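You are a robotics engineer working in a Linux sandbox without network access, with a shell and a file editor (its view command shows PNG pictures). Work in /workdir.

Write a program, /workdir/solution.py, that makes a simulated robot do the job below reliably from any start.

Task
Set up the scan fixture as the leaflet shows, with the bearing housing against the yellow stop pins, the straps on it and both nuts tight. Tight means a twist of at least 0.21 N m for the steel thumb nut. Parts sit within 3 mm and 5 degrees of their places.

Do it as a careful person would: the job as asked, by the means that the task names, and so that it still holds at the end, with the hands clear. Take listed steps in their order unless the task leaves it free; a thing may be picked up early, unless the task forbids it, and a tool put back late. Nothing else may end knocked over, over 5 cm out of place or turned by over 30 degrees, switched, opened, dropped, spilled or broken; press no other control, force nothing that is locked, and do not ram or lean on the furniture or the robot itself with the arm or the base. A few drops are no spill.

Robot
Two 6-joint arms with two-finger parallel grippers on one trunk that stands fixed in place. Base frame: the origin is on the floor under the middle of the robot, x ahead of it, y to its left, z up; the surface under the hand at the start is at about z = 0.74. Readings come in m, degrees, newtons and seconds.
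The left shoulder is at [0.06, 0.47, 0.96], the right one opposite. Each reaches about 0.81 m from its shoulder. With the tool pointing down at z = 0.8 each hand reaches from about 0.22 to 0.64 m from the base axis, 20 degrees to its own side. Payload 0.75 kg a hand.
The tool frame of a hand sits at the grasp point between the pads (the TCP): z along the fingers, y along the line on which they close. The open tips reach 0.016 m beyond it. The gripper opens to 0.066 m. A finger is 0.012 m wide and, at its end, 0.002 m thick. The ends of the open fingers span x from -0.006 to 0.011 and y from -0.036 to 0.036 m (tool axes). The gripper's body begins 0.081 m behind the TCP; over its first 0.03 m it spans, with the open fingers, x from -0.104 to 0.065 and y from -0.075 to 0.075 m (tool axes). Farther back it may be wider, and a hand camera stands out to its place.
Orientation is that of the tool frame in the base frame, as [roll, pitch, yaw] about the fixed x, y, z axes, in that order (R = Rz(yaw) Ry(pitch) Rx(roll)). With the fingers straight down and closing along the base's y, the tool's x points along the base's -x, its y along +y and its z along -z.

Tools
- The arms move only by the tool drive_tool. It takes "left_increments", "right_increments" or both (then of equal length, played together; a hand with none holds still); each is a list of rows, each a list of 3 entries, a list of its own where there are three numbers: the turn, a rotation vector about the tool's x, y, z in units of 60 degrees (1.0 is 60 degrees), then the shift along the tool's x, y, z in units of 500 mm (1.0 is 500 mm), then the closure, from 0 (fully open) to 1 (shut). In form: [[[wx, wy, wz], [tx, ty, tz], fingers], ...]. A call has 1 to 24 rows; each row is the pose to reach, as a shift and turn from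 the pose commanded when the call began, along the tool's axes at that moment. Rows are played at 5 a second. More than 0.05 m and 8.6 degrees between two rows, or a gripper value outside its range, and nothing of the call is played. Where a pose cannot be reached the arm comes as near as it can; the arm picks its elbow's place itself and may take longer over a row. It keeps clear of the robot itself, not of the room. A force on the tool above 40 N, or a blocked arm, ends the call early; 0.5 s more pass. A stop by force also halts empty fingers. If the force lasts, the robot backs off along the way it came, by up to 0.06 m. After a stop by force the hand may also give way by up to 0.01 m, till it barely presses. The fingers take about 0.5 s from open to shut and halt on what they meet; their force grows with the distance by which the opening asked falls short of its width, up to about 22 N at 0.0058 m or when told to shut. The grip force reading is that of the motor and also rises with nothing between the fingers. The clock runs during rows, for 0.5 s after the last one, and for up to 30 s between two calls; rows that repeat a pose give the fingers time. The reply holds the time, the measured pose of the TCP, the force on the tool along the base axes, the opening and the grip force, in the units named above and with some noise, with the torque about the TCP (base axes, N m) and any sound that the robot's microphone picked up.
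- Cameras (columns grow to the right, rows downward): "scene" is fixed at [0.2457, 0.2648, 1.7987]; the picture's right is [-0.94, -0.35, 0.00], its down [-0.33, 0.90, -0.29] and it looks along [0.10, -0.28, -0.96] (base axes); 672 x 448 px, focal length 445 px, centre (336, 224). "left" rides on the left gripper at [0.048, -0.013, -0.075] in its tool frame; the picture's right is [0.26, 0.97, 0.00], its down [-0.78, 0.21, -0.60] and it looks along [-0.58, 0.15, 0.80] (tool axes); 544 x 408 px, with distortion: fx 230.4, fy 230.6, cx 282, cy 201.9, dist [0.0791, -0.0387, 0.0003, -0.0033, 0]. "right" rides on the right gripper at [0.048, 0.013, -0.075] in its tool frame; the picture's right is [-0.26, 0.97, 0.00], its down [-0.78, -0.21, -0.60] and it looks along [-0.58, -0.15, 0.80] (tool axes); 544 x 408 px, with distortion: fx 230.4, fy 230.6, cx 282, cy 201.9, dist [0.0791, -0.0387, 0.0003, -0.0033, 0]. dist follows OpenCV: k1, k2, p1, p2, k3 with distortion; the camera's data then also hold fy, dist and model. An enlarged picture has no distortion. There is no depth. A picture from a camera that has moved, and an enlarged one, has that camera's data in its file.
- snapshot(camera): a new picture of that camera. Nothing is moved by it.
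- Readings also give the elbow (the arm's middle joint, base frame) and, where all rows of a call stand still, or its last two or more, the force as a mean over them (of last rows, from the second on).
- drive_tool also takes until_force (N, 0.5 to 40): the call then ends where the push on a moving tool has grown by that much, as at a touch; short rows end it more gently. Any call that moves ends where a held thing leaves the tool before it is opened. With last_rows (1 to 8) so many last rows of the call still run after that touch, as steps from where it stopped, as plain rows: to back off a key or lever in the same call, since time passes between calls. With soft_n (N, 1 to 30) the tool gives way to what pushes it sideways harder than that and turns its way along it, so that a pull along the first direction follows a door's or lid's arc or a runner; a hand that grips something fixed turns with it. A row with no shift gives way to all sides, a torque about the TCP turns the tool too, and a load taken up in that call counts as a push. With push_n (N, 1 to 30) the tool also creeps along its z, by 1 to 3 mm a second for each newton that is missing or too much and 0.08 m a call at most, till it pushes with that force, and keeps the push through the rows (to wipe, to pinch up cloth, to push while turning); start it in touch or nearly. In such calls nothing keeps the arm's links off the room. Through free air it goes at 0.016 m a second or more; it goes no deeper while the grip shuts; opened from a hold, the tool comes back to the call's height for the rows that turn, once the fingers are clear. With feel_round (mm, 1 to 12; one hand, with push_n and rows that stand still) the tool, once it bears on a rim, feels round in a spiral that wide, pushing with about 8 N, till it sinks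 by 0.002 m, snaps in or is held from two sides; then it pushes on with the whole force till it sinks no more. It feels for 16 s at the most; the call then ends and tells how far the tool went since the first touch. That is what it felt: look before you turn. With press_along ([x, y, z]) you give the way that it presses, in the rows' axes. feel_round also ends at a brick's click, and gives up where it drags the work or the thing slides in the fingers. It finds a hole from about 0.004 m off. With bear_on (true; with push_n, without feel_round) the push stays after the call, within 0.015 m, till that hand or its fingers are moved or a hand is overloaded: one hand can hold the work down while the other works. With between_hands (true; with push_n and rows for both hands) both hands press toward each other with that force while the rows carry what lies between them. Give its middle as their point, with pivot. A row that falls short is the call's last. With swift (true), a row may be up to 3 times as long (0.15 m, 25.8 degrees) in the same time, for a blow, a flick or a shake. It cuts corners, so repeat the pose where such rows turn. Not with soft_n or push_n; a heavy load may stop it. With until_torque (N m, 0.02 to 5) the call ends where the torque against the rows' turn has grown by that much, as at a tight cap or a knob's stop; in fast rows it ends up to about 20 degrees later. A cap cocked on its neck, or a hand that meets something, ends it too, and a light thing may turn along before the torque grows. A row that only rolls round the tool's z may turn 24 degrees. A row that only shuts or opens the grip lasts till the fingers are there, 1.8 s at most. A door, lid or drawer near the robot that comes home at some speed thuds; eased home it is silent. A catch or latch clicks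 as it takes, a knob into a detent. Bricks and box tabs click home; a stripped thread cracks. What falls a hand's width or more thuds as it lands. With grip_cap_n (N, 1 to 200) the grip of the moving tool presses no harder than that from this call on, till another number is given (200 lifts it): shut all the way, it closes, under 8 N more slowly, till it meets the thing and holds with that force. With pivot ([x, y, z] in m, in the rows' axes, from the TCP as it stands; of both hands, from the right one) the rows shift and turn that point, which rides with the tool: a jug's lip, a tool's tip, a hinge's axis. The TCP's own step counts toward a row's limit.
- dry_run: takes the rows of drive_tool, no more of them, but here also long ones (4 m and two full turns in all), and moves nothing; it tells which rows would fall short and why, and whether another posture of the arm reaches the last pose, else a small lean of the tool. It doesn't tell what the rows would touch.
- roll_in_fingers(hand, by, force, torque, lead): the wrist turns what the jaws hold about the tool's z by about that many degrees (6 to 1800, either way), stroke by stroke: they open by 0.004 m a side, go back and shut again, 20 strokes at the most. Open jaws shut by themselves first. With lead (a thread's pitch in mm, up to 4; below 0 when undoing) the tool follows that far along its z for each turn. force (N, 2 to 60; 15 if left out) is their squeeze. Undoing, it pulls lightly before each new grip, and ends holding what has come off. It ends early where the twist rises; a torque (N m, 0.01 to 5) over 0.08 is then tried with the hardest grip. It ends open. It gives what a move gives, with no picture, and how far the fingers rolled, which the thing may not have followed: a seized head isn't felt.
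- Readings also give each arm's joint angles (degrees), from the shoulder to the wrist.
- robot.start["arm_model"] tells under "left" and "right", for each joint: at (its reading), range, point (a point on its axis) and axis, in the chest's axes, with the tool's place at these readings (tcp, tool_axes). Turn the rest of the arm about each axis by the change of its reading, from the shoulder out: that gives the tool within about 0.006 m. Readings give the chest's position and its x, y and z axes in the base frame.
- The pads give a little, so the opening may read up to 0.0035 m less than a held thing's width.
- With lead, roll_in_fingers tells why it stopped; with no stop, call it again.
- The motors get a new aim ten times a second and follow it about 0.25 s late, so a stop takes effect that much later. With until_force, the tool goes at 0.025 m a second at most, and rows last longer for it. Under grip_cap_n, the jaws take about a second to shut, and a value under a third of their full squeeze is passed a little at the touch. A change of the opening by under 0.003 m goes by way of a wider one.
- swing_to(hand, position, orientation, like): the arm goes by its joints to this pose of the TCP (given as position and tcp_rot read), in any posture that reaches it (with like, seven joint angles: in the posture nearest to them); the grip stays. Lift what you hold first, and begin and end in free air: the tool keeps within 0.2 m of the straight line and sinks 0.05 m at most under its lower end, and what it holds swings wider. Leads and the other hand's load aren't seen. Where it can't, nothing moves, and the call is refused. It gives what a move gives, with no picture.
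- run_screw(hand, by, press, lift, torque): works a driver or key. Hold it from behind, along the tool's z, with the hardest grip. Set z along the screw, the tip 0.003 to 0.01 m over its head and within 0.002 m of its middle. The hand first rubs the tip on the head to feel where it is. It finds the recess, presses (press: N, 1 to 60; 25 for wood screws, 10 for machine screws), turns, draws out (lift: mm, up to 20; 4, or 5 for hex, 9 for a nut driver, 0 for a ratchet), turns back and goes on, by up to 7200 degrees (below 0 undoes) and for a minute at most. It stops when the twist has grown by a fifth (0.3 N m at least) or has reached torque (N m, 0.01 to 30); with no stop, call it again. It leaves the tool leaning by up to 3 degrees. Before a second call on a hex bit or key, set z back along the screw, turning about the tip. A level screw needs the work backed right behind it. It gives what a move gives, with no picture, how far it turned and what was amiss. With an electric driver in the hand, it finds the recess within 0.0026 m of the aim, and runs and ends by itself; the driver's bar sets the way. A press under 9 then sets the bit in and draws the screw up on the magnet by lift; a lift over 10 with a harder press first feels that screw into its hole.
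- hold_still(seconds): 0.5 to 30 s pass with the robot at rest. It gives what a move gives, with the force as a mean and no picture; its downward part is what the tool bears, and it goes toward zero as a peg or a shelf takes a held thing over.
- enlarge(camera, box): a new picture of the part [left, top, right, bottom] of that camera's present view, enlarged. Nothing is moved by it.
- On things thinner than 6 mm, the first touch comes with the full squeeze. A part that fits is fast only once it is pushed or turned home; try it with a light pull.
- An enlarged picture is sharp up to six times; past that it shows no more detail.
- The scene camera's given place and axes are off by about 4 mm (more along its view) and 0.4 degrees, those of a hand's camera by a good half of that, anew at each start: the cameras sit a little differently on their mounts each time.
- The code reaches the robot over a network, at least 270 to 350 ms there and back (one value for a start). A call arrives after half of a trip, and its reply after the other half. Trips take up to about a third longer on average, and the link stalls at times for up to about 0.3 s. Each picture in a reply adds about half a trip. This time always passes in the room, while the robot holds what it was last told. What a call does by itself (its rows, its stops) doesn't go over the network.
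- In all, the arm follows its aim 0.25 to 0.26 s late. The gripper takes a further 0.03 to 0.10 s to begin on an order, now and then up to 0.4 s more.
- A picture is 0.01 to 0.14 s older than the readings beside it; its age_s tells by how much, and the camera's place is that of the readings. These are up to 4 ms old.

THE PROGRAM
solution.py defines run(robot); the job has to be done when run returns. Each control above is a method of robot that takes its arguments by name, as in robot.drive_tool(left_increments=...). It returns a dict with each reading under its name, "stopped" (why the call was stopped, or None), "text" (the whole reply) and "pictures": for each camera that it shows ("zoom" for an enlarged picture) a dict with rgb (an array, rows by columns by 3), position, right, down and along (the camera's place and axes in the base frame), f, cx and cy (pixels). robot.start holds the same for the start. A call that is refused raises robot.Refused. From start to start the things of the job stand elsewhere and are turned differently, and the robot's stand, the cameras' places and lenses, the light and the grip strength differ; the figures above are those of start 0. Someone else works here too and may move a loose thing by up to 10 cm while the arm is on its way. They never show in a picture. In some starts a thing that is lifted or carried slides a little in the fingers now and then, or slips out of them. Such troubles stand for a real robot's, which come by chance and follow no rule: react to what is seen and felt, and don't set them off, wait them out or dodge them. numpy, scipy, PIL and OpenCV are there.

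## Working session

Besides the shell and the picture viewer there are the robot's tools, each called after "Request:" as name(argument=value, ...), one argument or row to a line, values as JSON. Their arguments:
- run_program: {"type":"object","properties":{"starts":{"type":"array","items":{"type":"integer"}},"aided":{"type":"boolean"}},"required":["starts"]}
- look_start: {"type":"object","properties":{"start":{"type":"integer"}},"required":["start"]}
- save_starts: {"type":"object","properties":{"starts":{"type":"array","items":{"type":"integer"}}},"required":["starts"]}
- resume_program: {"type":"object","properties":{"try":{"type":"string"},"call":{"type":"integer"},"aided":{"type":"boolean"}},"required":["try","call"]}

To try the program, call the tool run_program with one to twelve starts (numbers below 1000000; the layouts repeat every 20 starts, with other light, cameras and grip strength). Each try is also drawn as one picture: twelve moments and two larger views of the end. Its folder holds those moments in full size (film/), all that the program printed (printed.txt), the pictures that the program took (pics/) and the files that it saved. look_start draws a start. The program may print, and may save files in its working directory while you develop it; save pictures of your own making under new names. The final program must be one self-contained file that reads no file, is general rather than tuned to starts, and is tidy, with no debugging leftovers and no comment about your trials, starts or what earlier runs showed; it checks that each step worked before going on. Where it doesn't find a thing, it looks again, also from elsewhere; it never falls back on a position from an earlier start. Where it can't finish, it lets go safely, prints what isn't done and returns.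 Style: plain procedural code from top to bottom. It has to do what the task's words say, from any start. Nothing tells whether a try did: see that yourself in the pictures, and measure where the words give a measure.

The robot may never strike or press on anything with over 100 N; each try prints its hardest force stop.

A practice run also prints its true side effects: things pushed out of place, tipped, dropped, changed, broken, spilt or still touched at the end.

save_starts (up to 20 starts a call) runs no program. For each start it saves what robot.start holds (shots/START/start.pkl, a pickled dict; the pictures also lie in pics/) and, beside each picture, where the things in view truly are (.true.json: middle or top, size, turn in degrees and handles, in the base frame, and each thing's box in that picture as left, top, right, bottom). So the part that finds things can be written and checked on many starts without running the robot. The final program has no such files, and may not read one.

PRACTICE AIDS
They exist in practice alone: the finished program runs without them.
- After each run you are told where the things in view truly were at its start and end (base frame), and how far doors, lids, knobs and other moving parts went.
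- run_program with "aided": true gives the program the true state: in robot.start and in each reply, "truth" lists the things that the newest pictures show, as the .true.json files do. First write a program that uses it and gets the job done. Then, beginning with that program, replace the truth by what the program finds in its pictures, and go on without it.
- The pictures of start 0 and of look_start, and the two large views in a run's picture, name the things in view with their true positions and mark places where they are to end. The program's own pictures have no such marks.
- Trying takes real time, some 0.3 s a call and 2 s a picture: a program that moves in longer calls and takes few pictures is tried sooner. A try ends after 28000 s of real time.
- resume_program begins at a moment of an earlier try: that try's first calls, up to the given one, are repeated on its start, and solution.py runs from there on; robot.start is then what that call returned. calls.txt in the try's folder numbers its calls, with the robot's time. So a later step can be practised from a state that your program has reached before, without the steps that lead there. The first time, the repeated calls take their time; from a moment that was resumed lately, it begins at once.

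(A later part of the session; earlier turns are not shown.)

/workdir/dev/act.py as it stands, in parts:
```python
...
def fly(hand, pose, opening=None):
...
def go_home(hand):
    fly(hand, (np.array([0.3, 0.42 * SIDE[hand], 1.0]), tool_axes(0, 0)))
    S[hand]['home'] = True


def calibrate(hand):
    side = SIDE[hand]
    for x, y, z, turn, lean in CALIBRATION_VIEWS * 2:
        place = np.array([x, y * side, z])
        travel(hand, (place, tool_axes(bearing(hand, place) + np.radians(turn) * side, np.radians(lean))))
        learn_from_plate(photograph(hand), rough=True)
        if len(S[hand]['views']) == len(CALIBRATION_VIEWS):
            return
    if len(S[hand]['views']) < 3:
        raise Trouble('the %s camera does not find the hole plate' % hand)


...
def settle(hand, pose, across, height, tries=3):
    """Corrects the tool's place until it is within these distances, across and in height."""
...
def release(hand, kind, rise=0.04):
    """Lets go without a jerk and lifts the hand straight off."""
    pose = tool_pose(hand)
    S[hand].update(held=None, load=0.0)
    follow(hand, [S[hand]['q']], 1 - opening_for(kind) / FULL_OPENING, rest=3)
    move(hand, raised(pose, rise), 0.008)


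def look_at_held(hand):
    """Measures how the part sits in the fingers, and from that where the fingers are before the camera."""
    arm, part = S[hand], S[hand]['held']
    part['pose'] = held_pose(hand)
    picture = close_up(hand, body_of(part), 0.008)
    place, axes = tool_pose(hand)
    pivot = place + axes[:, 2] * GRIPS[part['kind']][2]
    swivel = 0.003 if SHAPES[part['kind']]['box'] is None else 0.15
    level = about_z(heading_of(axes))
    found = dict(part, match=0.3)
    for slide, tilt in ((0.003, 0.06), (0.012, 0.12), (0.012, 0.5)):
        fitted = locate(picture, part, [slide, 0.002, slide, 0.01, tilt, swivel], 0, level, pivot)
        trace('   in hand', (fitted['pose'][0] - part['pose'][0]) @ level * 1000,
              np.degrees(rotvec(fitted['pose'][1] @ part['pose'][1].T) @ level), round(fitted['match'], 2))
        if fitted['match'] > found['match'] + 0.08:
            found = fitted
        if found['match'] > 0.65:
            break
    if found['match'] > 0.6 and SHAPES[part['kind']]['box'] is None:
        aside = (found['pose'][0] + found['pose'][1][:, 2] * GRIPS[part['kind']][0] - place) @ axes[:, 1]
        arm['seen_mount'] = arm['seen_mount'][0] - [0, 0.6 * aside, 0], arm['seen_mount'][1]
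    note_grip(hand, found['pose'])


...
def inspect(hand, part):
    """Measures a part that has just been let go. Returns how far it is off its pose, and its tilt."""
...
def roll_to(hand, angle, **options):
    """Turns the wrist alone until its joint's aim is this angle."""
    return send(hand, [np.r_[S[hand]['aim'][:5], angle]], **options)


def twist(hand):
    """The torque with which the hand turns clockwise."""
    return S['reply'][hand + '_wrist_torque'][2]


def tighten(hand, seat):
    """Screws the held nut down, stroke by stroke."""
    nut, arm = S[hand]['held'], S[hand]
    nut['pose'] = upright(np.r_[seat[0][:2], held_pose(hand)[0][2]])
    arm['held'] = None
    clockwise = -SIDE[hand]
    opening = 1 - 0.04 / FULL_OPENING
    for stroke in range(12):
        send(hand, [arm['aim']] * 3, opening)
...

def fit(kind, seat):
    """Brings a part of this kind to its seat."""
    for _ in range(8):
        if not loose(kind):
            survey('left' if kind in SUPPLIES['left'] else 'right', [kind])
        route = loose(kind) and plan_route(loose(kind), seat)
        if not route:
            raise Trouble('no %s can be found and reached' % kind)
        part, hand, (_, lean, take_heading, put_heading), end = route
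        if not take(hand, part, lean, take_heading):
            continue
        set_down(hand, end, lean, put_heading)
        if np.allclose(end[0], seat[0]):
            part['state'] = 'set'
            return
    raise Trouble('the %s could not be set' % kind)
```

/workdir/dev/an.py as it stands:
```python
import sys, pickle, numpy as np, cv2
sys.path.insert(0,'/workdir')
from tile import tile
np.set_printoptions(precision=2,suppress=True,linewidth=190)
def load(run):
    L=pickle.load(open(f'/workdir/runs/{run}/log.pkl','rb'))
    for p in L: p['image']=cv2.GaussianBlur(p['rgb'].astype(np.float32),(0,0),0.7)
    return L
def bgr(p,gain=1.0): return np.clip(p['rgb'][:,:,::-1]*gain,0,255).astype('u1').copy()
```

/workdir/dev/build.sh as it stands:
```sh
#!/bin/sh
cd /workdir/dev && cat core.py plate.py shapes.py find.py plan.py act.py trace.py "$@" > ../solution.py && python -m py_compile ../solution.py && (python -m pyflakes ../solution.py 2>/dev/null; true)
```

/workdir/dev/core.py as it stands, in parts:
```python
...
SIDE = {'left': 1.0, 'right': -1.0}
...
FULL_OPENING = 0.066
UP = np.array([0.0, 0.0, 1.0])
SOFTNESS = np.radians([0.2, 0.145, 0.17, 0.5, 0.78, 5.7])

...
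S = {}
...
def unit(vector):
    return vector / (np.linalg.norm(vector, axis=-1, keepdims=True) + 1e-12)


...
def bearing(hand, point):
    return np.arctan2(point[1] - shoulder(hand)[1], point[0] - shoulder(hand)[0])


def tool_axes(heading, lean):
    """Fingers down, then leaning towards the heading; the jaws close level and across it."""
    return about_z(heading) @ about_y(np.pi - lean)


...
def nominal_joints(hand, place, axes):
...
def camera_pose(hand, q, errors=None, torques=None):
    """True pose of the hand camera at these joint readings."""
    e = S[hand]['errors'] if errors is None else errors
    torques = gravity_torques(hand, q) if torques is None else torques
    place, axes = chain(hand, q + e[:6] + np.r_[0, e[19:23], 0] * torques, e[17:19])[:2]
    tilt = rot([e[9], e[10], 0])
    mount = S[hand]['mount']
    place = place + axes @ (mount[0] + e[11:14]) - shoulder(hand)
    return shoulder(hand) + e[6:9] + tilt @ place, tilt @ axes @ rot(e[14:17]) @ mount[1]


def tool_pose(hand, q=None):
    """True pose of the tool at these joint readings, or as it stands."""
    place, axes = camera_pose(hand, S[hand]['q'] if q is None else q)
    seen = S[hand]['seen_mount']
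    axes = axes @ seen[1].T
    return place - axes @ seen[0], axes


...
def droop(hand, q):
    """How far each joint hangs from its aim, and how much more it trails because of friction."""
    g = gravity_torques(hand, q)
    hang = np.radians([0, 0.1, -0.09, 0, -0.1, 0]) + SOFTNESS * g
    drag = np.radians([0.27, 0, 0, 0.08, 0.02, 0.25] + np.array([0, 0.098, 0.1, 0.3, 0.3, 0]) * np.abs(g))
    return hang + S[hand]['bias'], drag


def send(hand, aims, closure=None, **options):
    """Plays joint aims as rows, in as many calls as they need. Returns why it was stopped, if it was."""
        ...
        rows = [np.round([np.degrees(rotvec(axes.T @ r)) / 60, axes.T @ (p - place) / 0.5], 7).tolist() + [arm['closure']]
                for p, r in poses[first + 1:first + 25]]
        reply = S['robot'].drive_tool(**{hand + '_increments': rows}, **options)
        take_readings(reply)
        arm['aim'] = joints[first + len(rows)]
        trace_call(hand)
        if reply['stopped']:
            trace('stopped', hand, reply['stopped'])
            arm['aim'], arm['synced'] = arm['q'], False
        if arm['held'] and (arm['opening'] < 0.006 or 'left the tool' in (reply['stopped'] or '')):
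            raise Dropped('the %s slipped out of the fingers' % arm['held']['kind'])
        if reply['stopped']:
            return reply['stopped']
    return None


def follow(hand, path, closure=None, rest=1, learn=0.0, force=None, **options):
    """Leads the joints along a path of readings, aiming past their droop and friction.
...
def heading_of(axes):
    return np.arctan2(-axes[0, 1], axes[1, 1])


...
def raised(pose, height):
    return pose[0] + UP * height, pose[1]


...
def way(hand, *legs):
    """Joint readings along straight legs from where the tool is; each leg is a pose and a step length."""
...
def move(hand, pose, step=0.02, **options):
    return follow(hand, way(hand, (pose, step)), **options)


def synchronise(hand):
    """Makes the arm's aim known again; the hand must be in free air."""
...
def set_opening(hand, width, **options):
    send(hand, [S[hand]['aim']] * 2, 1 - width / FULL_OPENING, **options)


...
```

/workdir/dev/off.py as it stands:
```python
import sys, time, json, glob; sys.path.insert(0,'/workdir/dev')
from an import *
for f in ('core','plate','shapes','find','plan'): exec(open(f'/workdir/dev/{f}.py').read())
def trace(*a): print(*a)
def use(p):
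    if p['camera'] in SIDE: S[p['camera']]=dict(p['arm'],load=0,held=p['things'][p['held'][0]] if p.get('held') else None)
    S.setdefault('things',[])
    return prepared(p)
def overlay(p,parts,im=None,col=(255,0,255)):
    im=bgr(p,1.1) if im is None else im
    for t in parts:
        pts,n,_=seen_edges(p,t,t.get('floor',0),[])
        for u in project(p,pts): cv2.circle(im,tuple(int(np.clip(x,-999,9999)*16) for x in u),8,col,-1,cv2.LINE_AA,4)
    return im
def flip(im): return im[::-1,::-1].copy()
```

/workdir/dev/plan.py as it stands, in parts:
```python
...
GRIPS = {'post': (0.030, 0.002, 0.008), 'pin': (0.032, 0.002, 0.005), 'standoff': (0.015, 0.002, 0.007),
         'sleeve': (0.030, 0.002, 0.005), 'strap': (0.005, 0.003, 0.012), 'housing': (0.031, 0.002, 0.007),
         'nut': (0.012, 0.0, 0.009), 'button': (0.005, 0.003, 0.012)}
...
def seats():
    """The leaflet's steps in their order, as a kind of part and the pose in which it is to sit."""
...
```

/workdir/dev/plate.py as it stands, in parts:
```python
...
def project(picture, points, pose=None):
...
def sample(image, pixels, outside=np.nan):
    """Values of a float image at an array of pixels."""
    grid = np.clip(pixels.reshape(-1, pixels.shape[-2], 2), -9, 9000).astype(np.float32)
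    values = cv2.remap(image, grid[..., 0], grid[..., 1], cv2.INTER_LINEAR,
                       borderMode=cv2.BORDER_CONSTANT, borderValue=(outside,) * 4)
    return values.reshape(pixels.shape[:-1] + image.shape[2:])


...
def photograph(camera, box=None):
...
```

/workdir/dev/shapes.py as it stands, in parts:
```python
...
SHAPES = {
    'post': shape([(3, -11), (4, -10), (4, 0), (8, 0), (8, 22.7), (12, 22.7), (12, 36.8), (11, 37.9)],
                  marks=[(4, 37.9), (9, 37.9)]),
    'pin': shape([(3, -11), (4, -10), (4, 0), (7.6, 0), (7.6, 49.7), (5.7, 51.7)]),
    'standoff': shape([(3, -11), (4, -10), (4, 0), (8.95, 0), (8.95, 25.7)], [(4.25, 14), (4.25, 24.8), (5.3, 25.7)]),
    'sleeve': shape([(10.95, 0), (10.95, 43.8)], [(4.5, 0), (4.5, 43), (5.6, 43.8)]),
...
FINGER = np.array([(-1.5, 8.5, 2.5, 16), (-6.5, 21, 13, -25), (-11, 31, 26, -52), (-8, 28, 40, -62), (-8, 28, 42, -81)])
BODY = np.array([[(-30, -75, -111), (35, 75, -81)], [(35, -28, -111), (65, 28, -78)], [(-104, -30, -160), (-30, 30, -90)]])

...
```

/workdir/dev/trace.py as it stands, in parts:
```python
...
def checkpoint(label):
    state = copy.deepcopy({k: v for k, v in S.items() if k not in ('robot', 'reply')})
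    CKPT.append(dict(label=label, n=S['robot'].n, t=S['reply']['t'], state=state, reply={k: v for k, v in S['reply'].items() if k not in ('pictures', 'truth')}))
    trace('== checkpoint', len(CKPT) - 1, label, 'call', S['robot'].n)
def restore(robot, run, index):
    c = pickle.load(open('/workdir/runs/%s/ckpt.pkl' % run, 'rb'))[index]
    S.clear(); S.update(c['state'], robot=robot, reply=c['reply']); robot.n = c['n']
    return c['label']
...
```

View /tmp/a.png

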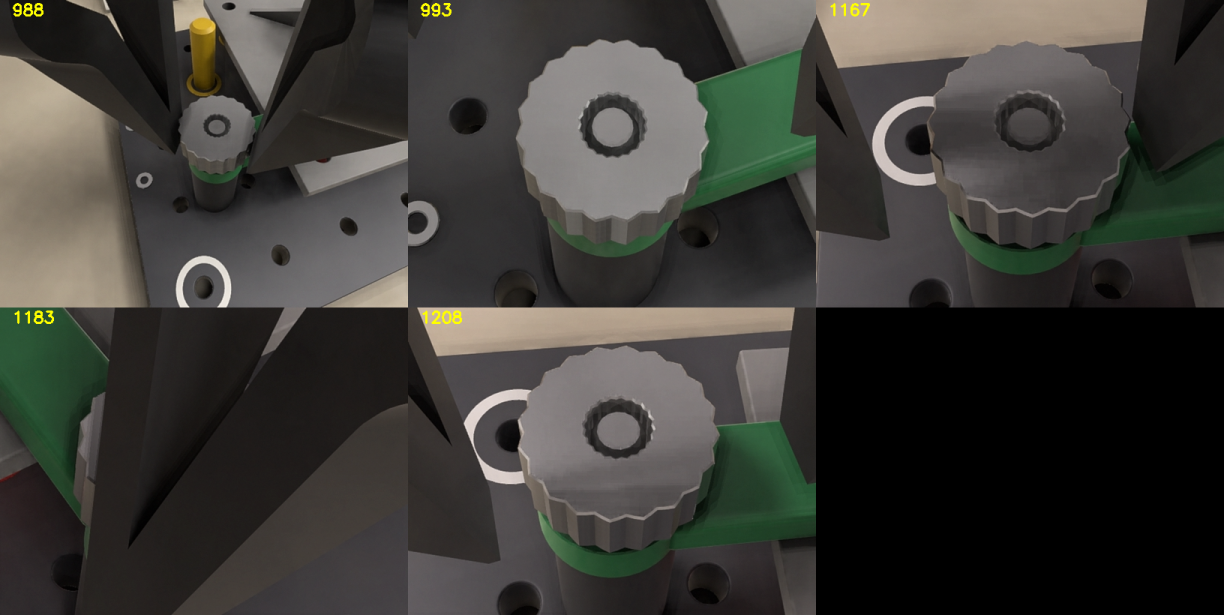

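```bash
cd /workdir
python - <<'E'
p='/workdir/dev/core.py'; s=open(p).read()
s=s.replace("arm['aim'], arm['synced'] = arm['q'], False","arm['aim'], arm['synced'] = arm['q'] - droop(hand, arm['q'])[0], False")
s=s.replace("    mount = S[hand]['mount']\n    place = place + axes @ (mount[0]","    mount = S[hand]['seen_mount']\n    place = place + axes @ (mount[0]")
s=s.replace("0.78, 5.7])","0.78, 3.0])")
open(p,'w').write(s)
p='/workdir/dev/shapes.py'; s=open(p).read()
s+='''

def find_fingers(picture):
    """Where the camera truly sits on the hand, from the outline of the dark fingertips, and how well that fits."""
    mount = S[picture['camera']]['mount']
    corners = FINGERTIP / 1000 + [0, picture['opening'] / 2, 0]
    starts, ways = corners[[0, 1, 3]], np.diff(corners, axis=0)[[0, 1, 3]]
    points = (starts + ways * np.linspace(0.08, 0.92, 12)[:, None, None]).reshape(-1, 3)
    points, ways = np.vstack([points, points * [1, -1, 1]]), np.vstack([ways] * 12 + [ways * [-1, 1, -1]] * 12)
    normals = unit(project(picture, points + ways * 0.01, mount) - project(picture, points, mount))[:, ::-1] * [1, -1]
    light = np.log(picture['image'].max(2) + 10)
    draws, shift = np.random.default_rng(0), np.zeros(3)
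    for spread, width in ((0.01, 6), (0.003, 3), (0.0015, 1.5), (0.0007, 1), (0.0003, 1)):
        shifts = shift + draws.uniform(-spread, spread, (2000, 3))
        pixels = project(picture, points + shifts[:, None], mount)
        step = np.nan_to_num(sample(light, pixels + normals * width) - sample(light, pixels - normals * width))
        merit = (step / (np.abs(step) + 0.5)).mean(1)
        shift = shifts[merit.argmax()]
    return merit.max(), (mount[0] - shift, mount[1])
'''
s=s.replace("BODY = np.array(","FINGERTIP = np.array([(-3.6, 0, 1), (-1.1, 0, 16), (8.5, 0, 16), (8.5, 2.8, 16), (12.4, 6.6, 1)])\nBODY = np.array(")
open(p,'w').write(s)
p='/workdir/dev/act.py'; s=open(p).read()
s=s.replace('''def calibrate(hand):
''','''def calibrate_fingers(hand):
    fits = []
    for x, y, turn in ((0.3, 0.42, 0), (0.3, 0.42, -0.7), (0.3, 0.3, 0.5), (0.36, 0.42, 1.2)):
        fly(hand, (np.array([x, y * SIDE[hand], 1.0]), tool_axes(turn * SIDE[hand], 0)), FULL_OPENING)
        fits.append(find_fingers(photograph(hand, [130, 80, 430, 305])))
        trace('fingers', hand, round(fits[-1][0], 2), (S[hand]['mount'][0] - fits[-1][1][0]) * 1000)
        if fits[-1][0] > 0.52:
            break
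    S[hand]['seen_mount'] = max(fits, key=lambda fit: fit[0])[1]


def calibrate(hand):
''')
a=s.index('def tighten'); b=s.index('def fit(')
s=s[:a]+'''def centre_on_nut(hand, seat, angle):
    """Puts the open fingers round the nut, with the wrist's roll axis on the stud and its joint at this angle."""
    arm = S[hand]
    heading = bearing(hand, seat[0]) + SIDE[hand] * angle
    pose = seat[0] + UP * NUT_GRIP, tool_axes(heading, 0)
    if not arm['synced'] or np.linalg.norm((tool_pose(hand)[0] - pose[0])[:2]) > 0.004:
        move(hand, raised(tool_pose(hand), 0.035), 0.01)
        synchronise(hand)
        follow(hand, way(hand, (raised(pose, 0.035), 0.01), (pose, 0.006)))
    else:
        roll_to(hand, angle)
    settle(hand, pose, 0.0012, 0.002)


def nut_truth(seat):
    r = S['robot'].snapshot(camera='scene')
    return [(t['centre'], t.get('turn', t.get('yaw'))) for t in r.get('truth', []) if 'nut' in t['name'] and abs(t['centre'][1] - seat[0][1]) < 0.01]


NUT_GRIP = 0.019


def tighten(hand, seat):
    """Screws the held nut down, stroke by stroke."""
    nut, arm = S[hand]['held'], S[hand]
    arm['held'] = None
    clockwise = -SIDE[hand]
    set_opening(hand, 0.042)
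    move(hand, (seat[0] + UP * NUT_GRIP, tool_axes(heading_of(tool_pose(hand)[1]), 0)), 0.004)
    for stroke in range(12):
        centre_on_nut(hand, seat, -clockwise * 2.6)
        send(hand, [arm['aim']], 1.0)
        before = arm['q'][5]
        stopped = roll_to(hand, clockwise * 2.6, until_torque=0.12)
        trace('   stroke', np.degrees(arm['q'][5] - before), twist(hand), arm['opening'], (tool_pose(hand)[0] - seat[0]) * 1000, nut_truth(seat))
        set_opening(hand, 0.042)
        trace('   opened', (tool_pose(hand)[0] - seat[0]) * 1000, np.degrees(arm['q'] - arm['aim']))
        if stopped:
            break
    checkpoint('seated')
    for torque in (0.15, 0.2, 0.25, 0.3, 0.35, 0.4, 0.5, 0.3):
        arm['synced'] = True
        centre_on_nut(hand, seat, 0)
        send(hand, [arm['aim']], 1.0)
        before = arm['q'][5]
        aims = [np.r_[arm['aim'][:5], arm['aim'][5] + clockwise * np.radians(a)] for a in range(3, 37, 3)]
        stopped = send(hand, aims, until_torque=torque)
        trace('   final', torque, np.degrees(arm['q'][5] - before), twist(hand), arm['opening'], (tool_pose(hand)[0] - seat[0]) * 1000, nut_truth(seat))
        set_opening(hand, 0.042)
    arm['synced'] = False
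    release(hand, 'nut')
    nut['pose'] = seat
    inspect(hand, nut)


'''+s[b:]
s=s.replace('''    if found['match'] > 0.6 and SHAPES[part['kind']]['box'] is None:
        aside = (found['pose'][0] + found['pose'][1][:, 2] * GRIPS[part['kind']][0] - place) @ axes[:, 1]
        arm['seen_mount'] = arm['seen_mount'][0] - [0, 0.6 * aside, 0], arm['seen_mount'][1]
''','')
open(p,'w').write(s)
E
python - <<'E'
import json,glob
d=json.load(open(glob.glob('/workdir/shots/0/pics/*scene.true.json')[0])); print(d[0] if isinstance(d,list) else list(d.items())[0][1][0])
E
python - <<'E'
exec(open('/workdir/dev/off.py').read())
print(np.degrees(nominal_joints('left',np.array([.52,.1,.83]),tool_axes(bearing('left',[.52,.1])+0.5,0))), np.degrees(nominal_joints('right',np.array([.52,-.1,.83]),tool_axes(bearing('right',[.52,-.1])-0.5,0))))
E
cat > dev/e7.py <<'E'
def main(robot):
    index = restore(robot, '012_start0', 14)[0]
    for hand in SIDE:
        go_home(hand)
        old = S[hand]['mount'][0]
        calibrate_fingers(hand)
        S[hand]['errors'][11:14] += old - S[hand]['seen_mount'][0]
    for index, (kind, seat) in list(enumerate(seats()))[index + 1:index + 2]:
        S['tag'] = kind
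        checkpoint((index, kind))
        fit(kind, seat)
E
dev/build.sh e7.py
```

```text
[38.81 61.01 33.51 -0.   85.48 28.65] [38.81 61.01 33.51 -0.   85.48 28.65]
Traceback (most recent call last):
  File "<stdin>", line 2, in <module>
TypeError: 'float' object is not subscriptable
```

```bash
cd /workdir && head -c 500 shots/0/pics/000_scene.true.json
```

```text
{"time_s": 0.0, "things": [{"name": "red standoff", "centre": [0.439, 0.291, 0.769], "size": [0.018, 0.018, 0.037], "yaw": -114.0, "tilt": 0, "foot_top_z": [0.75, 0.787], "box": [245, 338, 255, 347]}, {"name": "rest button", "centre": [0.393, 0.311, 0.762], "size": [0.016, 0.016, 0.021], "yaw": -114.0, "tilt": 0, "foot_top_z": [0.752, 0.773], "box": [263, 355, 270, 363]}, {"name": "yellow stop pin", "centre": [0.441, -0.216, 0.781], "size": [0.015, 0.015, 0.063], "yaw": -106.0, "tilt": 0, "foot_
```

```bash
cd /workdir && sed -i "s/r = S\['robot'\].snapshot(camera='scene')/r = S['robot'].snapshot(camera=nearest_hand(seat))/; s/t.get('turn', t.get('yaw')))/t['yaw'])/" dev/act.py && dev/build.sh e7.py
```

```text
(no output)
```

Request:
resume_program(
  try="012_start0",
  call=377,
  aided=true,
)

```text
start 0: the program ran to its end; ended at 1041 s after 136 calls; force stops 0; side effects: none; picture: runs/014_start0/film.png
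truly, at the start (base frame, m): red standoff middle [0.439, 0.291, 0.769], turned -114.0 degrees; rest button middle [0.393, 0.311, 0.762], turned -114.0 degrees; yellow stop pin middle [0.441, -0.216, 0.781], turned -106.0 degrees; red standoff middle [0.42, 0.247, 0.769], turned -114.0 degrees; rest button middle [0.374, 0.267, 0.762], turned -114.0 degrees; yellow stop pin middle [0.427, -0.262, 0.781], turned -106.0 degrees; red standoff middle [0.401, 0.203, 0.769], turned -114.0 degrees; rest button middle [0.355, 0.223, 0.762], turned -114.0 degrees; yellow stop pin middle [0.414, -0.308, 0.781], turned -106.0 degrees; white target post middle [0.393, -0.202, 0.774], turned -106.0 degrees; white target post middle [0.379, -0.248, 0.774], turned -106.0 degrees; white target post middle [0.366, -0.294, 0.774], turned -106.0 degrees; white target post middle [0.352, -0.341, 0.774], turned -106.0 degrees; bearing housing middle [0.596, 0.294, 0.76], turned -69.0 degrees; clamp sleeve middle [0.542, -0.215, 0.762], turned -106.0 degrees; green clamp strap middle [0.617, -0.207, 0.745], turned -98.0 degrees
truly, at the end (base frame, m): yellow stop pin middle [0.64, -0.039, 0.777], turned -133.0 degrees; yellow stop pin middle [0.598, 0.08, 0.776], turned -74.0 degrees; yellow stop pin middle [0.641, 0.041, 0.777], turned -80.0 degrees; white target post middle [0.393, -0.202, 0.774], turned -106.0 degrees; white target post middle [0.379, -0.248, 0.774], turned -106.0 degrees; white target post middle [0.366, -0.294, 0.774], turned -106.0 degrees; white target post middle [0.352, -0.341, 0.774], turned -106.0 degrees; bearing housing middle [0.562, -0.003, 0.814], turned -91.0 degrees; clamp sleeve middle [0.518, -0.1, 0.778], turned -94.0 degrees; green clamp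 strap middle [0.518, 0.081, 0.805], turned -90.0 degrees; clamp sleeve middle [0.518, 0.101, 0.778], turned -85.0 degrees; green clamp strap middle [0.505, -0.113, 0.805], turned -136.0 degrees; steel thumb nut middle [0.519, -0.37, 0.748], turned -91.0 degrees; steel thumb nut middle [0.518, -0.1, 0.818], turned -82.0 degrees; long peg block middle [0.396, -0.278, 0.75], turned -106.0 degrees; leaflet middle [0.825, -0.071, 0.873], turned -91.0 degrees
```

```bash
cd /workdir; sed 's/the commanded pose is now the measured one/CMD=MEAS/' runs/014_start0/trace.txt | grep -v miss | cut -c1-190
```

```text
 784.2 fingers left 0.57 [-0.85 -0.27 -1.58]
 790.8 fingers right 0.62 [-2.18 -0.7  -0.04]
 790.8 == checkpoint 0 (15, 'nut') call 383
 795.1 take right nut lean 3 moved [-0.77  0.06 -0.01] 0.68
 799.5    shut 26.8 [ 1.6  -0.12 -0.61]
 801.3    lifted [-0.7   0.31 -2.54] [1.5, -0.4, -4.3]
 805.8    over [-2.71  2.47 18.69] [-12.8, -10.8, -2.0]
 805.8 plate right [-0.74 -0.4  -0.37  0.07 -0.2  -0.03]
 805.8    in hand [ 0.35 -0.58  0.84] [-0.01  0.79  0.  ] 0.76
 815.2    fed [-0.79 -0.44 -6.55] [-9.4, -7.8, 0.9]
 832.2    stroke 295.92416986954447 0.11 0.0265 [-1.14  0.8  20.94] [([0.518, -0.1, 0.825], 7.0)]
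 834.1    opened [-0.56  0.12 20.92] [ 0.32  1.19  0.81 -0.11 -0.03 -0.43]
 850.2    stroke 296.4363458794442 0.11 0.0263 [-0.33  3.2  20.51] [([0.518, -0.1, 0.824], 73.0)]
 852.1    opened [ 0.44  0.77 18.14] [ 0.22  0.69  1.9   0.11 -1.07 -0.25]
 865.5    stroke 295.90725183797406 0.08 0.0265 [-0.94  0.59 18.03] [([0.518, -0.1, 0.823], 139.0)]
 867.6    opened [ 0.19 -0.72 17.94] [ 0.25  1.51  0.73 -0.03 -0.01 -0.27]
 881.8    stroke 296.4447131511829 0.15 0.0267 [-1.25  0.51 16.83] [([0.518, -0.1, 0.822], -157.0)]
 883.7    opened [-1.25  0.51 16.74] [ 0.19  0.75  1.33  0.11 -0.55 -0.47]
 897.3    stroke 296.1090857391048 0.09 0.0268 [-0.86  1.09 17.35] [([0.518, -0.1, 0.82], -94.0)]
 899.2    opened [-0.58 -0.82 14.95] [ 0.2   1.2   2.48 -0.03 -1.29 -0.16]
 908.8    stroke 296.9886844798776 0.1 0.0265 [-1.01  1.15 20.13] [([0.518, -0.1, 0.819], -31.0)]
 910.7    opened [ 0.69  1.24 20.1 ] [ 0.3   1.65  0.6  -0.12 -0.13 -0.47]
 923.8    stroke 295.93420232795654 0.1 0.0268 [-0.92  1.2  18.8 ] [([0.518, -0.1, 0.818], 35.0)]
 926.0    opened [-1.09  1.01 20.43] [ 0.34  1.31  0.71  0.13 -0.11 -0.45]
 934.8 stopped right stopped in row 7 (right hand): the torque grew by the amount asked; CMD=MEAS
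 934.8    stroke 109.9996430376204 -0.26 0.0264 [-0.36  0.56 16.78] [([0.518, -0.1, 0.818], -70.0)]
 937.3    opened [-1.08  0.06 17.57] [ 0.13  1.41  0.32 -0.07  0.8  -0.25]
 937.3 == checkpoint 1 seated call 453
 948.3    final 0.15 35.86786602437515 0.24 0.0267 [-2.18  0.23 19.72] [([0.518, -0.1, 0.818], -73.0)]
 960.1 stopped right stopped in row 5 (right hand): the torque grew by the amount asked; CMD=MEAS
 960.1    final 0.2 11.71736674020231 -0.1 0.027 [-2.44 -0.65 15.42] [([0.518, -0.1, 0.818], -74.0)]
 972.0 stopped right stopped in row 6 (right hand): the torque grew by the amount asked; CMD=MEAS
 972.0    final 0.25 12.066072102439565 -0.25 0.0262 [-4.4  -1.36 16.41] [([0.518, -0.1, 0.818], -80.0)]
 986.8    final 0.3 35.41744522972012 0.26 0.0264 [-3.06  0.33 19.32] [([0.518, -0.1, 0.818], -80.0)]
 997.0    final 0.35 35.29531869245516 0.32 0.0266 [-2.98  0.4  19.01] [([0.518, -0.1, 0.818], -81.0)]
1009.0    final 0.4 35.6081377637679 0.21 0.0266 [-3.02  0.24 19.73] [([0.518, -0.1, 0.818], -81.0)]
1023.1    final 0.5 35.00849704248405 0.29 0.0265 [-3.02  0.46 18.82] [([0.518, -0.1, 0.818], -82.0)]
1034.2    final 0.3 35.400826983274925 0.26 0.0267 [-2.92  0.37 18.4 ] [([0.518, -0.1, 0.818], -82.0)]
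1040.1    sits [-0.74 -0.02  0.29] [0.09 0.01 0.  ] 0.76
1040.1 wall 402.0760352611542 cpu 1.874676501
```

```bash
cd /workdir
python - <<'E'
p='/workdir/dev/act.py'; s=open(p).read()
s=s.replace("NUT_GRIP = 0.019","NUT_GRIP = 0.022")
a=s.index("    for torque in (0.15, 0.2"); b=s.index("    arm['synced'] = False\n    release(hand, 'nut')")
s=s[:a]+'''    centre_on_nut(hand, seat, 0)
    free = []
    for k in range(4):
        send(hand, [np.r_[arm['aim'][:5], arm['aim'][5] + clockwise * np.radians(2)]] * 4)
        free.append((twist(hand), clockwise * np.degrees(arm['aim'][5] - arm['q'][5])))
    trace('free', np.array(free).T)
    for dx, dz in ((0, 0), (0, 0), (0.003, 0), (-0.002, 0), (0, 0.004), (0, 0)):
        centre_on_nut(hand, (seat[0] + tool_axes(bearing(hand, seat[0]), 0)[:, 0] * -dx + UP * dz, None), 0)
        send(hand, [arm['aim']], 1.0)
        seen = []
        for k in range(11):
            send(hand, [np.r_[arm['aim'][:5], arm['aim'][5] + clockwise * np.radians(2)]] * 4)
            seen.append((twist(hand), clockwise * np.degrees(arm['aim'][5] - arm['q'][5]), arm['opening'] * 1000))
        trace('   final', dx, dz, S['reply'][hand + '_grasp_force'], (seat[0] - tool_pose(hand)[0]) @ tool_pose(hand)[1] * 1000, nut_truth(seat), '\\n', np.array(seen).T)
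        set_opening(hand, 0.042)
'''+s[b:]
open(p,'w').write(s)
E
dev/build.sh e7.py
```

```text
(no output)
```

Request:
resume_program(
  try="012_start0",
  call=377,
  aided=true,
)

```text
start 0: the program ran to its end; ended at 1125 s after 194 calls; force stops 0; side effects: none; picture: runs/015_start0/film.png
truly, at the start (base frame, m): red standoff middle [0.439, 0.291, 0.769], turned -114.0 degrees; rest button middle [0.393, 0.311, 0.762], turned -114.0 degrees; yellow stop pin middle [0.441, -0.216, 0.781], turned -106.0 degrees; red standoff middle [0.42, 0.247, 0.769], turned -114.0 degrees; rest button middle [0.374, 0.267, 0.762], turned -114.0 degrees; yellow stop pin middle [0.427, -0.262, 0.781], turned -106.0 degrees; red standoff middle [0.401, 0.203, 0.769], turned -114.0 degrees; rest button middle [0.355, 0.223, 0.762], turned -114.0 degrees; yellow stop pin middle [0.414, -0.308, 0.781], turned -106.0 degrees; white target post middle [0.393, -0.202, 0.774], turned -106.0 degrees; white target post middle [0.379, -0.248, 0.774], turned -106.0 degrees; white target post middle [0.366, -0.294, 0.774], turned -106.0 degrees; white target post middle [0.352, -0.341, 0.774], turned -106.0 degrees; bearing housing middle [0.596, 0.294, 0.76], turned -69.0 degrees; clamp sleeve middle [0.542, -0.215, 0.762], turned -106.0 degrees; green clamp strap middle [0.617, -0.207, 0.745], turned -98.0 degrees
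truly, at the end (base frame, m): yellow stop pin middle [0.64, -0.039, 0.777], turned -133.0 degrees; red standoff middle [0.518, -0.04, 0.763], turned -171.0 degrees; yellow stop pin middle [0.598, 0.08, 0.776], turned -74.0 degrees; yellow stop pin middle [0.641, 0.04, 0.777], turned -80.0 degrees; white target post middle [0.393, -0.202, 0.774], turned -106.0 degrees; white target post middle [0.379, -0.248, 0.774], turned -106.0 degrees; white target post middle [0.366, -0.294, 0.774], turned -106.0 degrees; white target post middle [0.352, -0.341, 0.774], turned -106.0 degrees; bearing housing middle [0.562, -0.003, 0.814], turned -91.0 degrees; clamp sleeve middle [0.518, -0.1, 0.778], turned -95.0 degrees; green clamp strap middle [0.518, 0.081, 0.805], turned -90.0 degrees; clamp sleeve middle [0.518, 0.101, 0.778], turned -85.0 degrees; green clamp strap middle [0.518, -0.082, 0.805], turned 90.0 degrees; steel thumb nut middle [0.518, -0.1, 0.818], turned -77.0 degrees; long peg block middle [0.396, -0.278, 0.75], turned -106.0 degrees; leaflet middle [0.825, -0.071, 0.873], turned -91.0 degrees
```

```bash
cd /workdir; sed 's/the commanded pose is now the measured one/CMD=MEAS/' runs/015_start0/trace.txt | grep -v miss | cut -c1-150 | tail -n +10
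```

```text
 812.1    fed [-0.4  -0.21 -7.79] [6.0, 5.1, 4.6]
 828.5    stroke 296.2249466621367 0.12 0.0267 [-1.14  1.37 19.73] [([0.518, -0.1, 0.825], 10.0)]
 830.4    opened [-0.53  1.28 19.7 ] [ 0.24  1.23  1.07 -0.12 -0.55 -0.43]
 845.7    stroke 296.71514587527975 0.09 0.0269 [-0.94  0.89 20.83] [([0.518, -0.1, 0.824], 75.0)]
 847.8    opened [-0.94  1.1  23.21] [ 0.19  0.86  0.36  0.05  0.34 -0.28]
 861.7    stroke 296.17536971906964 0.09 0.0265 [-0.82  0.9  20.33] [([0.518, -0.1, 0.823], 139.0)]
 864.2    opened [-1.24  0.78 21.2 ] [ 0.35  1.24  0.31  0.04  0.75 -0.47]
 878.9    stroke 296.0129161754743 0.14 0.0267 [-1.19  0.31 17.64] [([0.518, -0.1, 0.822], -155.0)]
 880.7    opened [-0.98 -0.54 18.03] [ 0.24  1.59  1.69  0.06 -0.45 -0.17]
 891.1    stroke 296.2795141154266 0.11 0.0265 [-1.03  0.78 21.21] [([0.518, -0.1, 0.821], -91.0)]
 893.0    opened [-0.69 -0.07 20.33] [ 0.36  1.74  1.25 -0.15 -0.49 -0.22]
 907.8    stroke 296.2566511706801 0.07 0.0266 [-1.16  1.47 21.81] [([0.518, -0.1, 0.819], -27.0)]
 910.0    opened [-1.15  1.6  23.83] [ 0.36  1.06  1.02  0.06 -0.04 -0.38]
 923.5    stroke 295.97914462350116 0.13 0.0266 [-0.97  0.95 20.25] [([0.518, -0.1, 0.818], 39.0)]
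 925.4    opened [-0.72 -0.18 20.61] [ 0.25  1.45  1.88 -0.15 -0.86 -0.07]
 939.4 stopped right stopped in row 8 (right hand): the torque grew by the amount asked; CMD=MEAS
 939.4    stroke 140.01340408118847 -0.18 0.0266 [-0.78  0.37 21.27] [([0.518, -0.1, 0.818], -69.0)]
 941.5    opened [-0.99  0.17 23.53] [-0.01  1.26  0.79 -0.1   0.04 -0.21]
 941.5 == checkpoint 1 seated call 454
 958.2 free [[0.11 0.1  0.11 0.08]
 [0.4  0.49 0.35 0.29]]
 980.0    final 0 0 22.1 [-2.31 -0.53 23.19] [([0.518, -0.1, 0.818], -72.0)] 
 [[ 0.13  0.13  0.22  0.26  0.26  0.25  0.27  0.28  0.26  0.3   0.2 ]
 [ 0.7   0.59  0.78  0.58  0.74  0.84  0.73  1.05  0.79  0.82  0.71]
 [26.7  26.7  26.7  26.7  26.8  26.8  26.8  26.8  26.9  26.9  27.  ]]
1007.1    final 0 0 22.0 [-1.83 -0.42 22.7 ] [([0.518, -0.1, 0.818], -73.0)] 
 [[ 0.2   0.16  0.18  0.21  0.24  0.32  0.25  0.26  0.28  0.31  0.29]
 [ 0.47  0.67  0.46  0.45  0.59  0.68  0.68  0.69  0.88  0.73  0.66]
 [26.6  26.6  26.6  26.5  26.5  26.6  26.6  26.6  27.   27.1  27.1 ]]
1036.6    final 0.003 0 22.3 [ 1.95 -0.39 23.19] [([0.518, -0.1, 0.818], -75.0)] 
 [[ 0.18  0.21  0.2   0.21  0.21  0.27  0.31  0.3   0.26  0.3   0.27]
 [ 0.85  0.75  0.85  0.46  0.56  0.55  0.71  0.86  0.91  0.75  0.8 ]
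 [26.8  26.6  26.6  26.6  26.6  26.6  26.8  26.8  26.9  27.2  27.2 ]]
1062.9    final -0.002 0 22.0 [-2.94 -0.38 20.9 ] [([0.518, -0.1, 0.818], -76.0)] 
 [[ 0.23  0.21  0.14  0.19  0.26  0.25  0.26  0.26  0.3   0.25  0.1 ]
 [ 0.73  0.72  0.62  0.46  0.5   0.6   0.75  0.9   0.64  0.77  0.11]
 [27.2  27.2  26.8  26.3  26.5  26.5  26.5  26.5  26.6  26.5  26.5 ]]
1090.8    final 0 0.004 21.6 [ 2.24 -0.51 29.3 ] [([0.518, -0.1, 0.818], -77.0)] 
 [[ 0.29  0.23  0.19  0.15  0.18  0.24  0.21  0.31  0.25  0.28  0.28]
 [ 0.79  0.58  0.63  0.68  0.53  0.78  0.82  1.02  0.78  0.62  0.92]
 [26.6  26.6  26.6  26.4  26.8  26.8  26.8  26.8  26.8  26.8  26.9 ]]
1118.2    final 0 0 22.0 [-1.08 -0.52 20.92] [([0.518, -0.1, 0.818], -77.0)] 
 [[ 0.23  0.18  0.27  0.2   0.2   0.2   0.21  0.25  0.3   0.31  0.3 ]
 [ 1.04  0.45  0.65  0.86  0.45  0.56  0.85  0.73  0.88  0.84  0.69]
 [26.9  26.9  26.5  26.5  26.5  26.4  26.4  26.5  26.5  26.9  26.4 ]]
1124.2    sits [-0.57 -0.22  0.24] [ 0.34  0.01 -0.  ] 0.77
1124.2 wall 466.4396483898163 cpu 2.167655353
```

```bash
cd /workdir; head -3 runs/015_start0/calls.txt; grep -n "941\.\|939\." runs/015_start0/calls.txt
cat > dev/e8.py <<'E'
def step(hand, degrees, rows=3, parts=1):
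    arm = S[hand]; a = arm['aim']
    aims = [np.r_[a[:5], a[5] - SIDE[hand] * np.radians(degrees) * k / parts] for k in range(1, parts + 1)]
    send(hand, aims + aims[-1:] * rows)
    return twist(hand)
def yaw(seat):
    return nut_truth(seat)[0][1]
def main(robot):
    restore(robot, '015_start0', 1)
    hand = 'right'; arm = S[hand]; seat = seats()[15][1]
    trace([t for t in robot.snapshot(camera=hand)['truth'] if 'nut' in t['name']])
    centre_on_nut(hand, seat, 0)
    send(hand, [arm['aim']], 1.0)
    trace('undo', yaw(seat), np.array([step(hand, -3) for k in range(12)]), yaw(seat))
    set_opening(hand, 0.042); centre_on_nut(hand, seat, 0); send(hand, [arm['aim']], 1.0)
    step(hand, -30, parts=2); trace('fast undo', yaw(seat))
    for k in range(5):
        trace('redo', np.array([step(hand, 3) for k in range(5)]), yaw(seat), (seat[0] - tool_pose(hand)[0]) @ tool_pose(hand)[1] * 1000)
    def trial(name, dx, dz, action, n=3):
        out = []
        for k in range(n):
            set_opening(hand, 0.042)
            centre_on_nut(hand, (seat[0] + tool_axes(bearing(hand, seat[0]), 0)[:, 0] * -dx + UP * dz, None), 0)
            send(hand, [arm['aim']], 1.0)
            action()
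            out.append((yaw(seat), twist(hand), ((seat[0] - tool_pose(hand)[0]) @ tool_pose(hand)[1] * 1000).round(1).tolist()))
        trace(name, out)
    trial('slow', 0.002, 0, lambda: step(hand, 24, parts=20))
    trial('fast', 0.002, 0, lambda: step(hand, 38, parts=2))
    trial('low', 0.002, -0.003, lambda: step(hand, 30, parts=6), 2)
    trial('edge-', -0.003, 0.003, lambda: step(hand, 20, parts=4), 2)
    trial('edge+', 0.009, 0.003, lambda: step(hand, 20, parts=4), 2)
    set_opening(hand, 0.042)
E
dev/build.sh e8.py
```

```text
1 1.3 s drive_tool
2 2.3 s swing_to
3 5.7 s drive_tool
452:452 939.4 s drive_tool
453:453 939.7 s snapshot
454:454 941.5 s drive_tool
```

Request:
resume_program(
  try="015_start0",
  call=454,
  aided=true,
)

```text
start 0: the program ran to its end; ended at 1161 s after 143 calls; force stops 0; side effects: none; picture: runs/016_start0/film.png
truly, at the start (base frame, m): red standoff middle [0.439, 0.291, 0.769], turned -114.0 degrees; rest button middle [0.393, 0.311, 0.762], turned -114.0 degrees; yellow stop pin middle [0.441, -0.216, 0.781], turned -106.0 degrees; red standoff middle [0.42, 0.247, 0.769], turned -114.0 degrees; rest button middle [0.374, 0.267, 0.762], turned -114.0 degrees; yellow stop pin middle [0.427, -0.262, 0.781], turned -106.0 degrees; red standoff middle [0.401, 0.203, 0.769], turned -114.0 degrees; rest button middle [0.355, 0.223, 0.762], turned -114.0 degrees; yellow stop pin middle [0.414, -0.308, 0.781], turned -106.0 degrees; white target post middle [0.393, -0.202, 0.774], turned -106.0 degrees; white target post middle [0.379, -0.248, 0.774], turned -106.0 degrees; white target post middle [0.366, -0.294, 0.774], turned -106.0 degrees; white target post middle [0.352, -0.341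, 0.774], turned -106.0 degrees; bearing housing middle [0.596, 0.294, 0.76], turned -69.0 degrees; clamp sleeve middle [0.542, -0.215, 0.762], turned -106.0 degrees; green clamp strap middle [0.617, -0.207, 0.745], turned -98.0 degrees
truly, at the end (base frame, m): yellow stop pin middle [0.64, -0.039, 0.777], turned -133.0 degrees; red standoff middle [0.518, -0.04, 0.763], turned -171.0 degrees; yellow stop pin middle [0.598, 0.08, 0.776], turned -74.0 degrees; yellow stop pin middle [0.641, 0.04, 0.777], turned -80.0 degrees; white target post middle [0.393, -0.202, 0.774], turned -106.0 degrees; white target post middle [0.379, -0.248, 0.774], turned -106.0 degrees; white target post middle [0.366, -0.294, 0.774], turned -106.0 degrees; white target post middle [0.352, -0.341, 0.774], turned -106.0 degrees; bearing housing middle [0.562, -0.003, 0.814], turned -91.0 degrees; clamp sleeve middle [0.518, -0.1, 0.778], turned -95.0 degrees; green clamp strap middle [0.518, 0.081, 0.805], turned -90.0 degrees; clamp sleeve middle [0.518, 0.101, 0.778], turned -85.0 degrees; green clamp strap middle [0.518, -0.082, 0.805], turned 89.0 degrees; steel thumb nut middle [0.519, -0.37, 0.748], turned -91.0 degrees; steel thumb nut middle [0.518, -0.1, 0.818], turned -82.0 degrees; long peg block middle [0.396, -0.278, 0.75], turned -106.0 degrees
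```

```bash
cd /workdir; grep -v miss runs/016_start0/trace.txt | cut -c1-260
```

```text
 941.5 [{'name': 'steel thumb nut', 'centre': [0.518, -0.1, 0.818], 'size': [0.028, 0.028, 0.016], 'yaw': -69.0, 'tilt': 0, 'foot_top_z': [0.81, 0.826]}]
 969.1 undo -69.0 [-0.2  -0.19 -0.17 -0.17 -0.2  -0.21 -0.22 -0.19 -0.17 -0.13 -0.12 -0.15] -50.0
 978.3 fast undo -20.0
 986.9 redo [0.12 0.11 0.13 0.13 0.13] -35.0 [-0.82 -0.66 22.8 ]
 995.5 redo [0.14 0.12 0.16 0.13 0.09] -49.0 [-1.01 -0.74 22.71]
1004.0 redo [0.16 0.16 0.18 0.15 0.11] -61.0 [-1.03 -0.77 22.43]
1012.6 redo [0.14 0.15 0.18 0.21 0.25] -66.0 [-0.98 -0.61 22.82]
1021.2 redo [0.26 0.23 0.17 0.21 0.13] -68.0 [-2.08 -0.29 23.49]
1061.6 slow [(-69.0, 0.16, [3.2, -0.7, 24.5]), (-70.0, 0.23, [-3.1, -0.6, 21.0]), (-71.0, 0.19, [1.3, -0.4, 23.1])]
1090.7 fast [(-71.0, 0.23, [4.4, -0.5, 26.0]), (-78.0, 0.18, [-2.3, -0.5, 22.9]), (-78.0, 0.24, [0.5, -0.4, 22.2])]
1110.6 low [(-78.0, 0.23, [2.2, -0.5, 20.3]), (-78.0, 0.15, [2.5, -0.3, 17.8])]
1134.0 edge- [(-81.0, 0.26, [-7.2, -0.6, 24.7]), (-82.0, 0.54, [-6.9, -0.4, 23.9])]
1158.9 edge+ [(-82.0, 0.28, [7.4, -0.6, 26.4]), (-82.0, 0.29, [9.7, -0.5, 27.5])]
1161.2 wall 558.289502620697 cpu 1.480859522
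```

```bash
cd /workdir
cat > dev/e8.py <<'E'
def step(hand, degrees, rows=1, parts=1):
    arm = S[hand]; a = arm['aim']
    aims = [np.r_[a[:5], a[5] - SIDE[hand] * np.radians(degrees) * k / parts] for k in range(1, parts + 1)]
    send(hand, aims + aims[-1:] * rows)
    return twist(hand)
def yaw(seat):
    return nut_truth(seat)[0][1]
def main(robot):
    restore(robot, '015_start0', 1)
    hand = 'right'; arm = S[hand]; seat = seats()[15][1]
    def where(): return ((seat[0] - tool_pose(hand)[0]) @ tool_pose(hand)[1] * 1000)
    def bite(dx, sign=1, dz=0.0, angle=0):
        set_opening(hand, 0.042)
        centre_on_nut(hand, (seat[0] + tool_axes(bearing(hand, seat[0]) + SIDE[hand] * angle, 0)[:, 0] * -dx + UP * dz, None), angle)
        send(hand, [arm['aim']], 1.0)
        first = where(); seen = []
        for k in range(7):
            seen.append(step(hand, 4 * sign))
            if arm['opening'] < 0.0245 or abs(seen[-1]) > 0.5: break
        trace('bite', dx, sign, first.round(1), where().round(1), round(arm['opening'], 4), np.array(seen), S['reply'][hand + '_ft_force'], yaw(seat))
    for dx in (-0.003, -0.0045, -0.006):
        bite(dx); bite(dx, angle=0.1); bite(dx, angle=0.2)
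        for k in range(3):
            bite(-0.005, -1)
            if yaw(seat) > -66: break
        set_opening(hand, 0.042); centre_on_nut(hand, seat, 0); send(hand, [arm['aim']], 1.0)
        step(hand, 40, parts=2); trace('plain', yaw(seat))
    set_opening(hand, 0.042)
E
dev/build.sh e8.py
```

```text
(no output)
```

Request:
resume_program(
  try="015_start0",
  call=454,
  aided=true,
)

```text
start 0: the program ran to its end; ended at 1167 s after 168 calls; force stops 0; side effects: none; picture: runs/017_start0/film.png
truly, at the start (base frame, m): red standoff middle [0.439, 0.291, 0.769], turned -114.0 degrees; rest button middle [0.393, 0.311, 0.762], turned -114.0 degrees; yellow stop pin middle [0.441, -0.216, 0.781], turned -106.0 degrees; red standoff middle [0.42, 0.247, 0.769], turned -114.0 degrees; rest button middle [0.374, 0.267, 0.762], turned -114.0 degrees; yellow stop pin middle [0.427, -0.262, 0.781], turned -106.0 degrees; red standoff middle [0.401, 0.203, 0.769], turned -114.0 degrees; rest button middle [0.355, 0.223, 0.762], turned -114.0 degrees; yellow stop pin middle [0.414, -0.308, 0.781], turned -106.0 degrees; white target post middle [0.393, -0.202, 0.774], turned -106.0 degrees; white target post middle [0.379, -0.248, 0.774], turned -106.0 degrees; white target post middle [0.366, -0.294, 0.774], turned -106.0 degrees; white target post middle [0.352, -0.341, 0.774], turned -106.0 degrees; bearing housing middle [0.596, 0.294, 0.76], turned -69.0 degrees; clamp sleeve middle [0.542, -0.215, 0.762], turned -106.0 degrees; green clamp strap middle [0.617, -0.207, 0.745], turned -98.0 degrees
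truly, at the end (base frame, m): yellow stop pin middle [0.64, -0.039, 0.777], turned -133.0 degrees; red standoff middle [0.518, -0.04, 0.763], turned -171.0 degrees; yellow stop pin middle [0.598, 0.08, 0.776], turned -74.0 degrees; yellow stop pin middle [0.641, 0.04, 0.777], turned -80.0 degrees; white target post middle [0.393, -0.202, 0.774], turned -106.0 degrees; white target post middle [0.379, -0.248, 0.774], turned -106.0 degrees; white target post middle [0.366, -0.294, 0.774], turned -106.0 degrees; white target post middle [0.352, -0.341, 0.774], turned -106.0 degrees; bearing housing middle [0.562, -0.003, 0.814], turned -91.0 degrees; clamp sleeve middle [0.518, -0.1, 0.778], turned -95.0 degrees; green clamp strap middle [0.518, 0.081, 0.805], turned -90.0 degrees; clamp sleeve middle [0.518, 0.101, 0.778], turned -85.0 degrees; green clamp strap middle [0.518, -0.082, 0.805], turned 90.0 degrees; steel thumb nut middle [0.519, -0.37, 0.748], turned -91.0 degrees; steel thumb nut middle [0.518, -0.1, 0.818], turned -69.0 degrees; long peg block middle [0.396, -0.278, 0.75], turned -106.0 degrees
```

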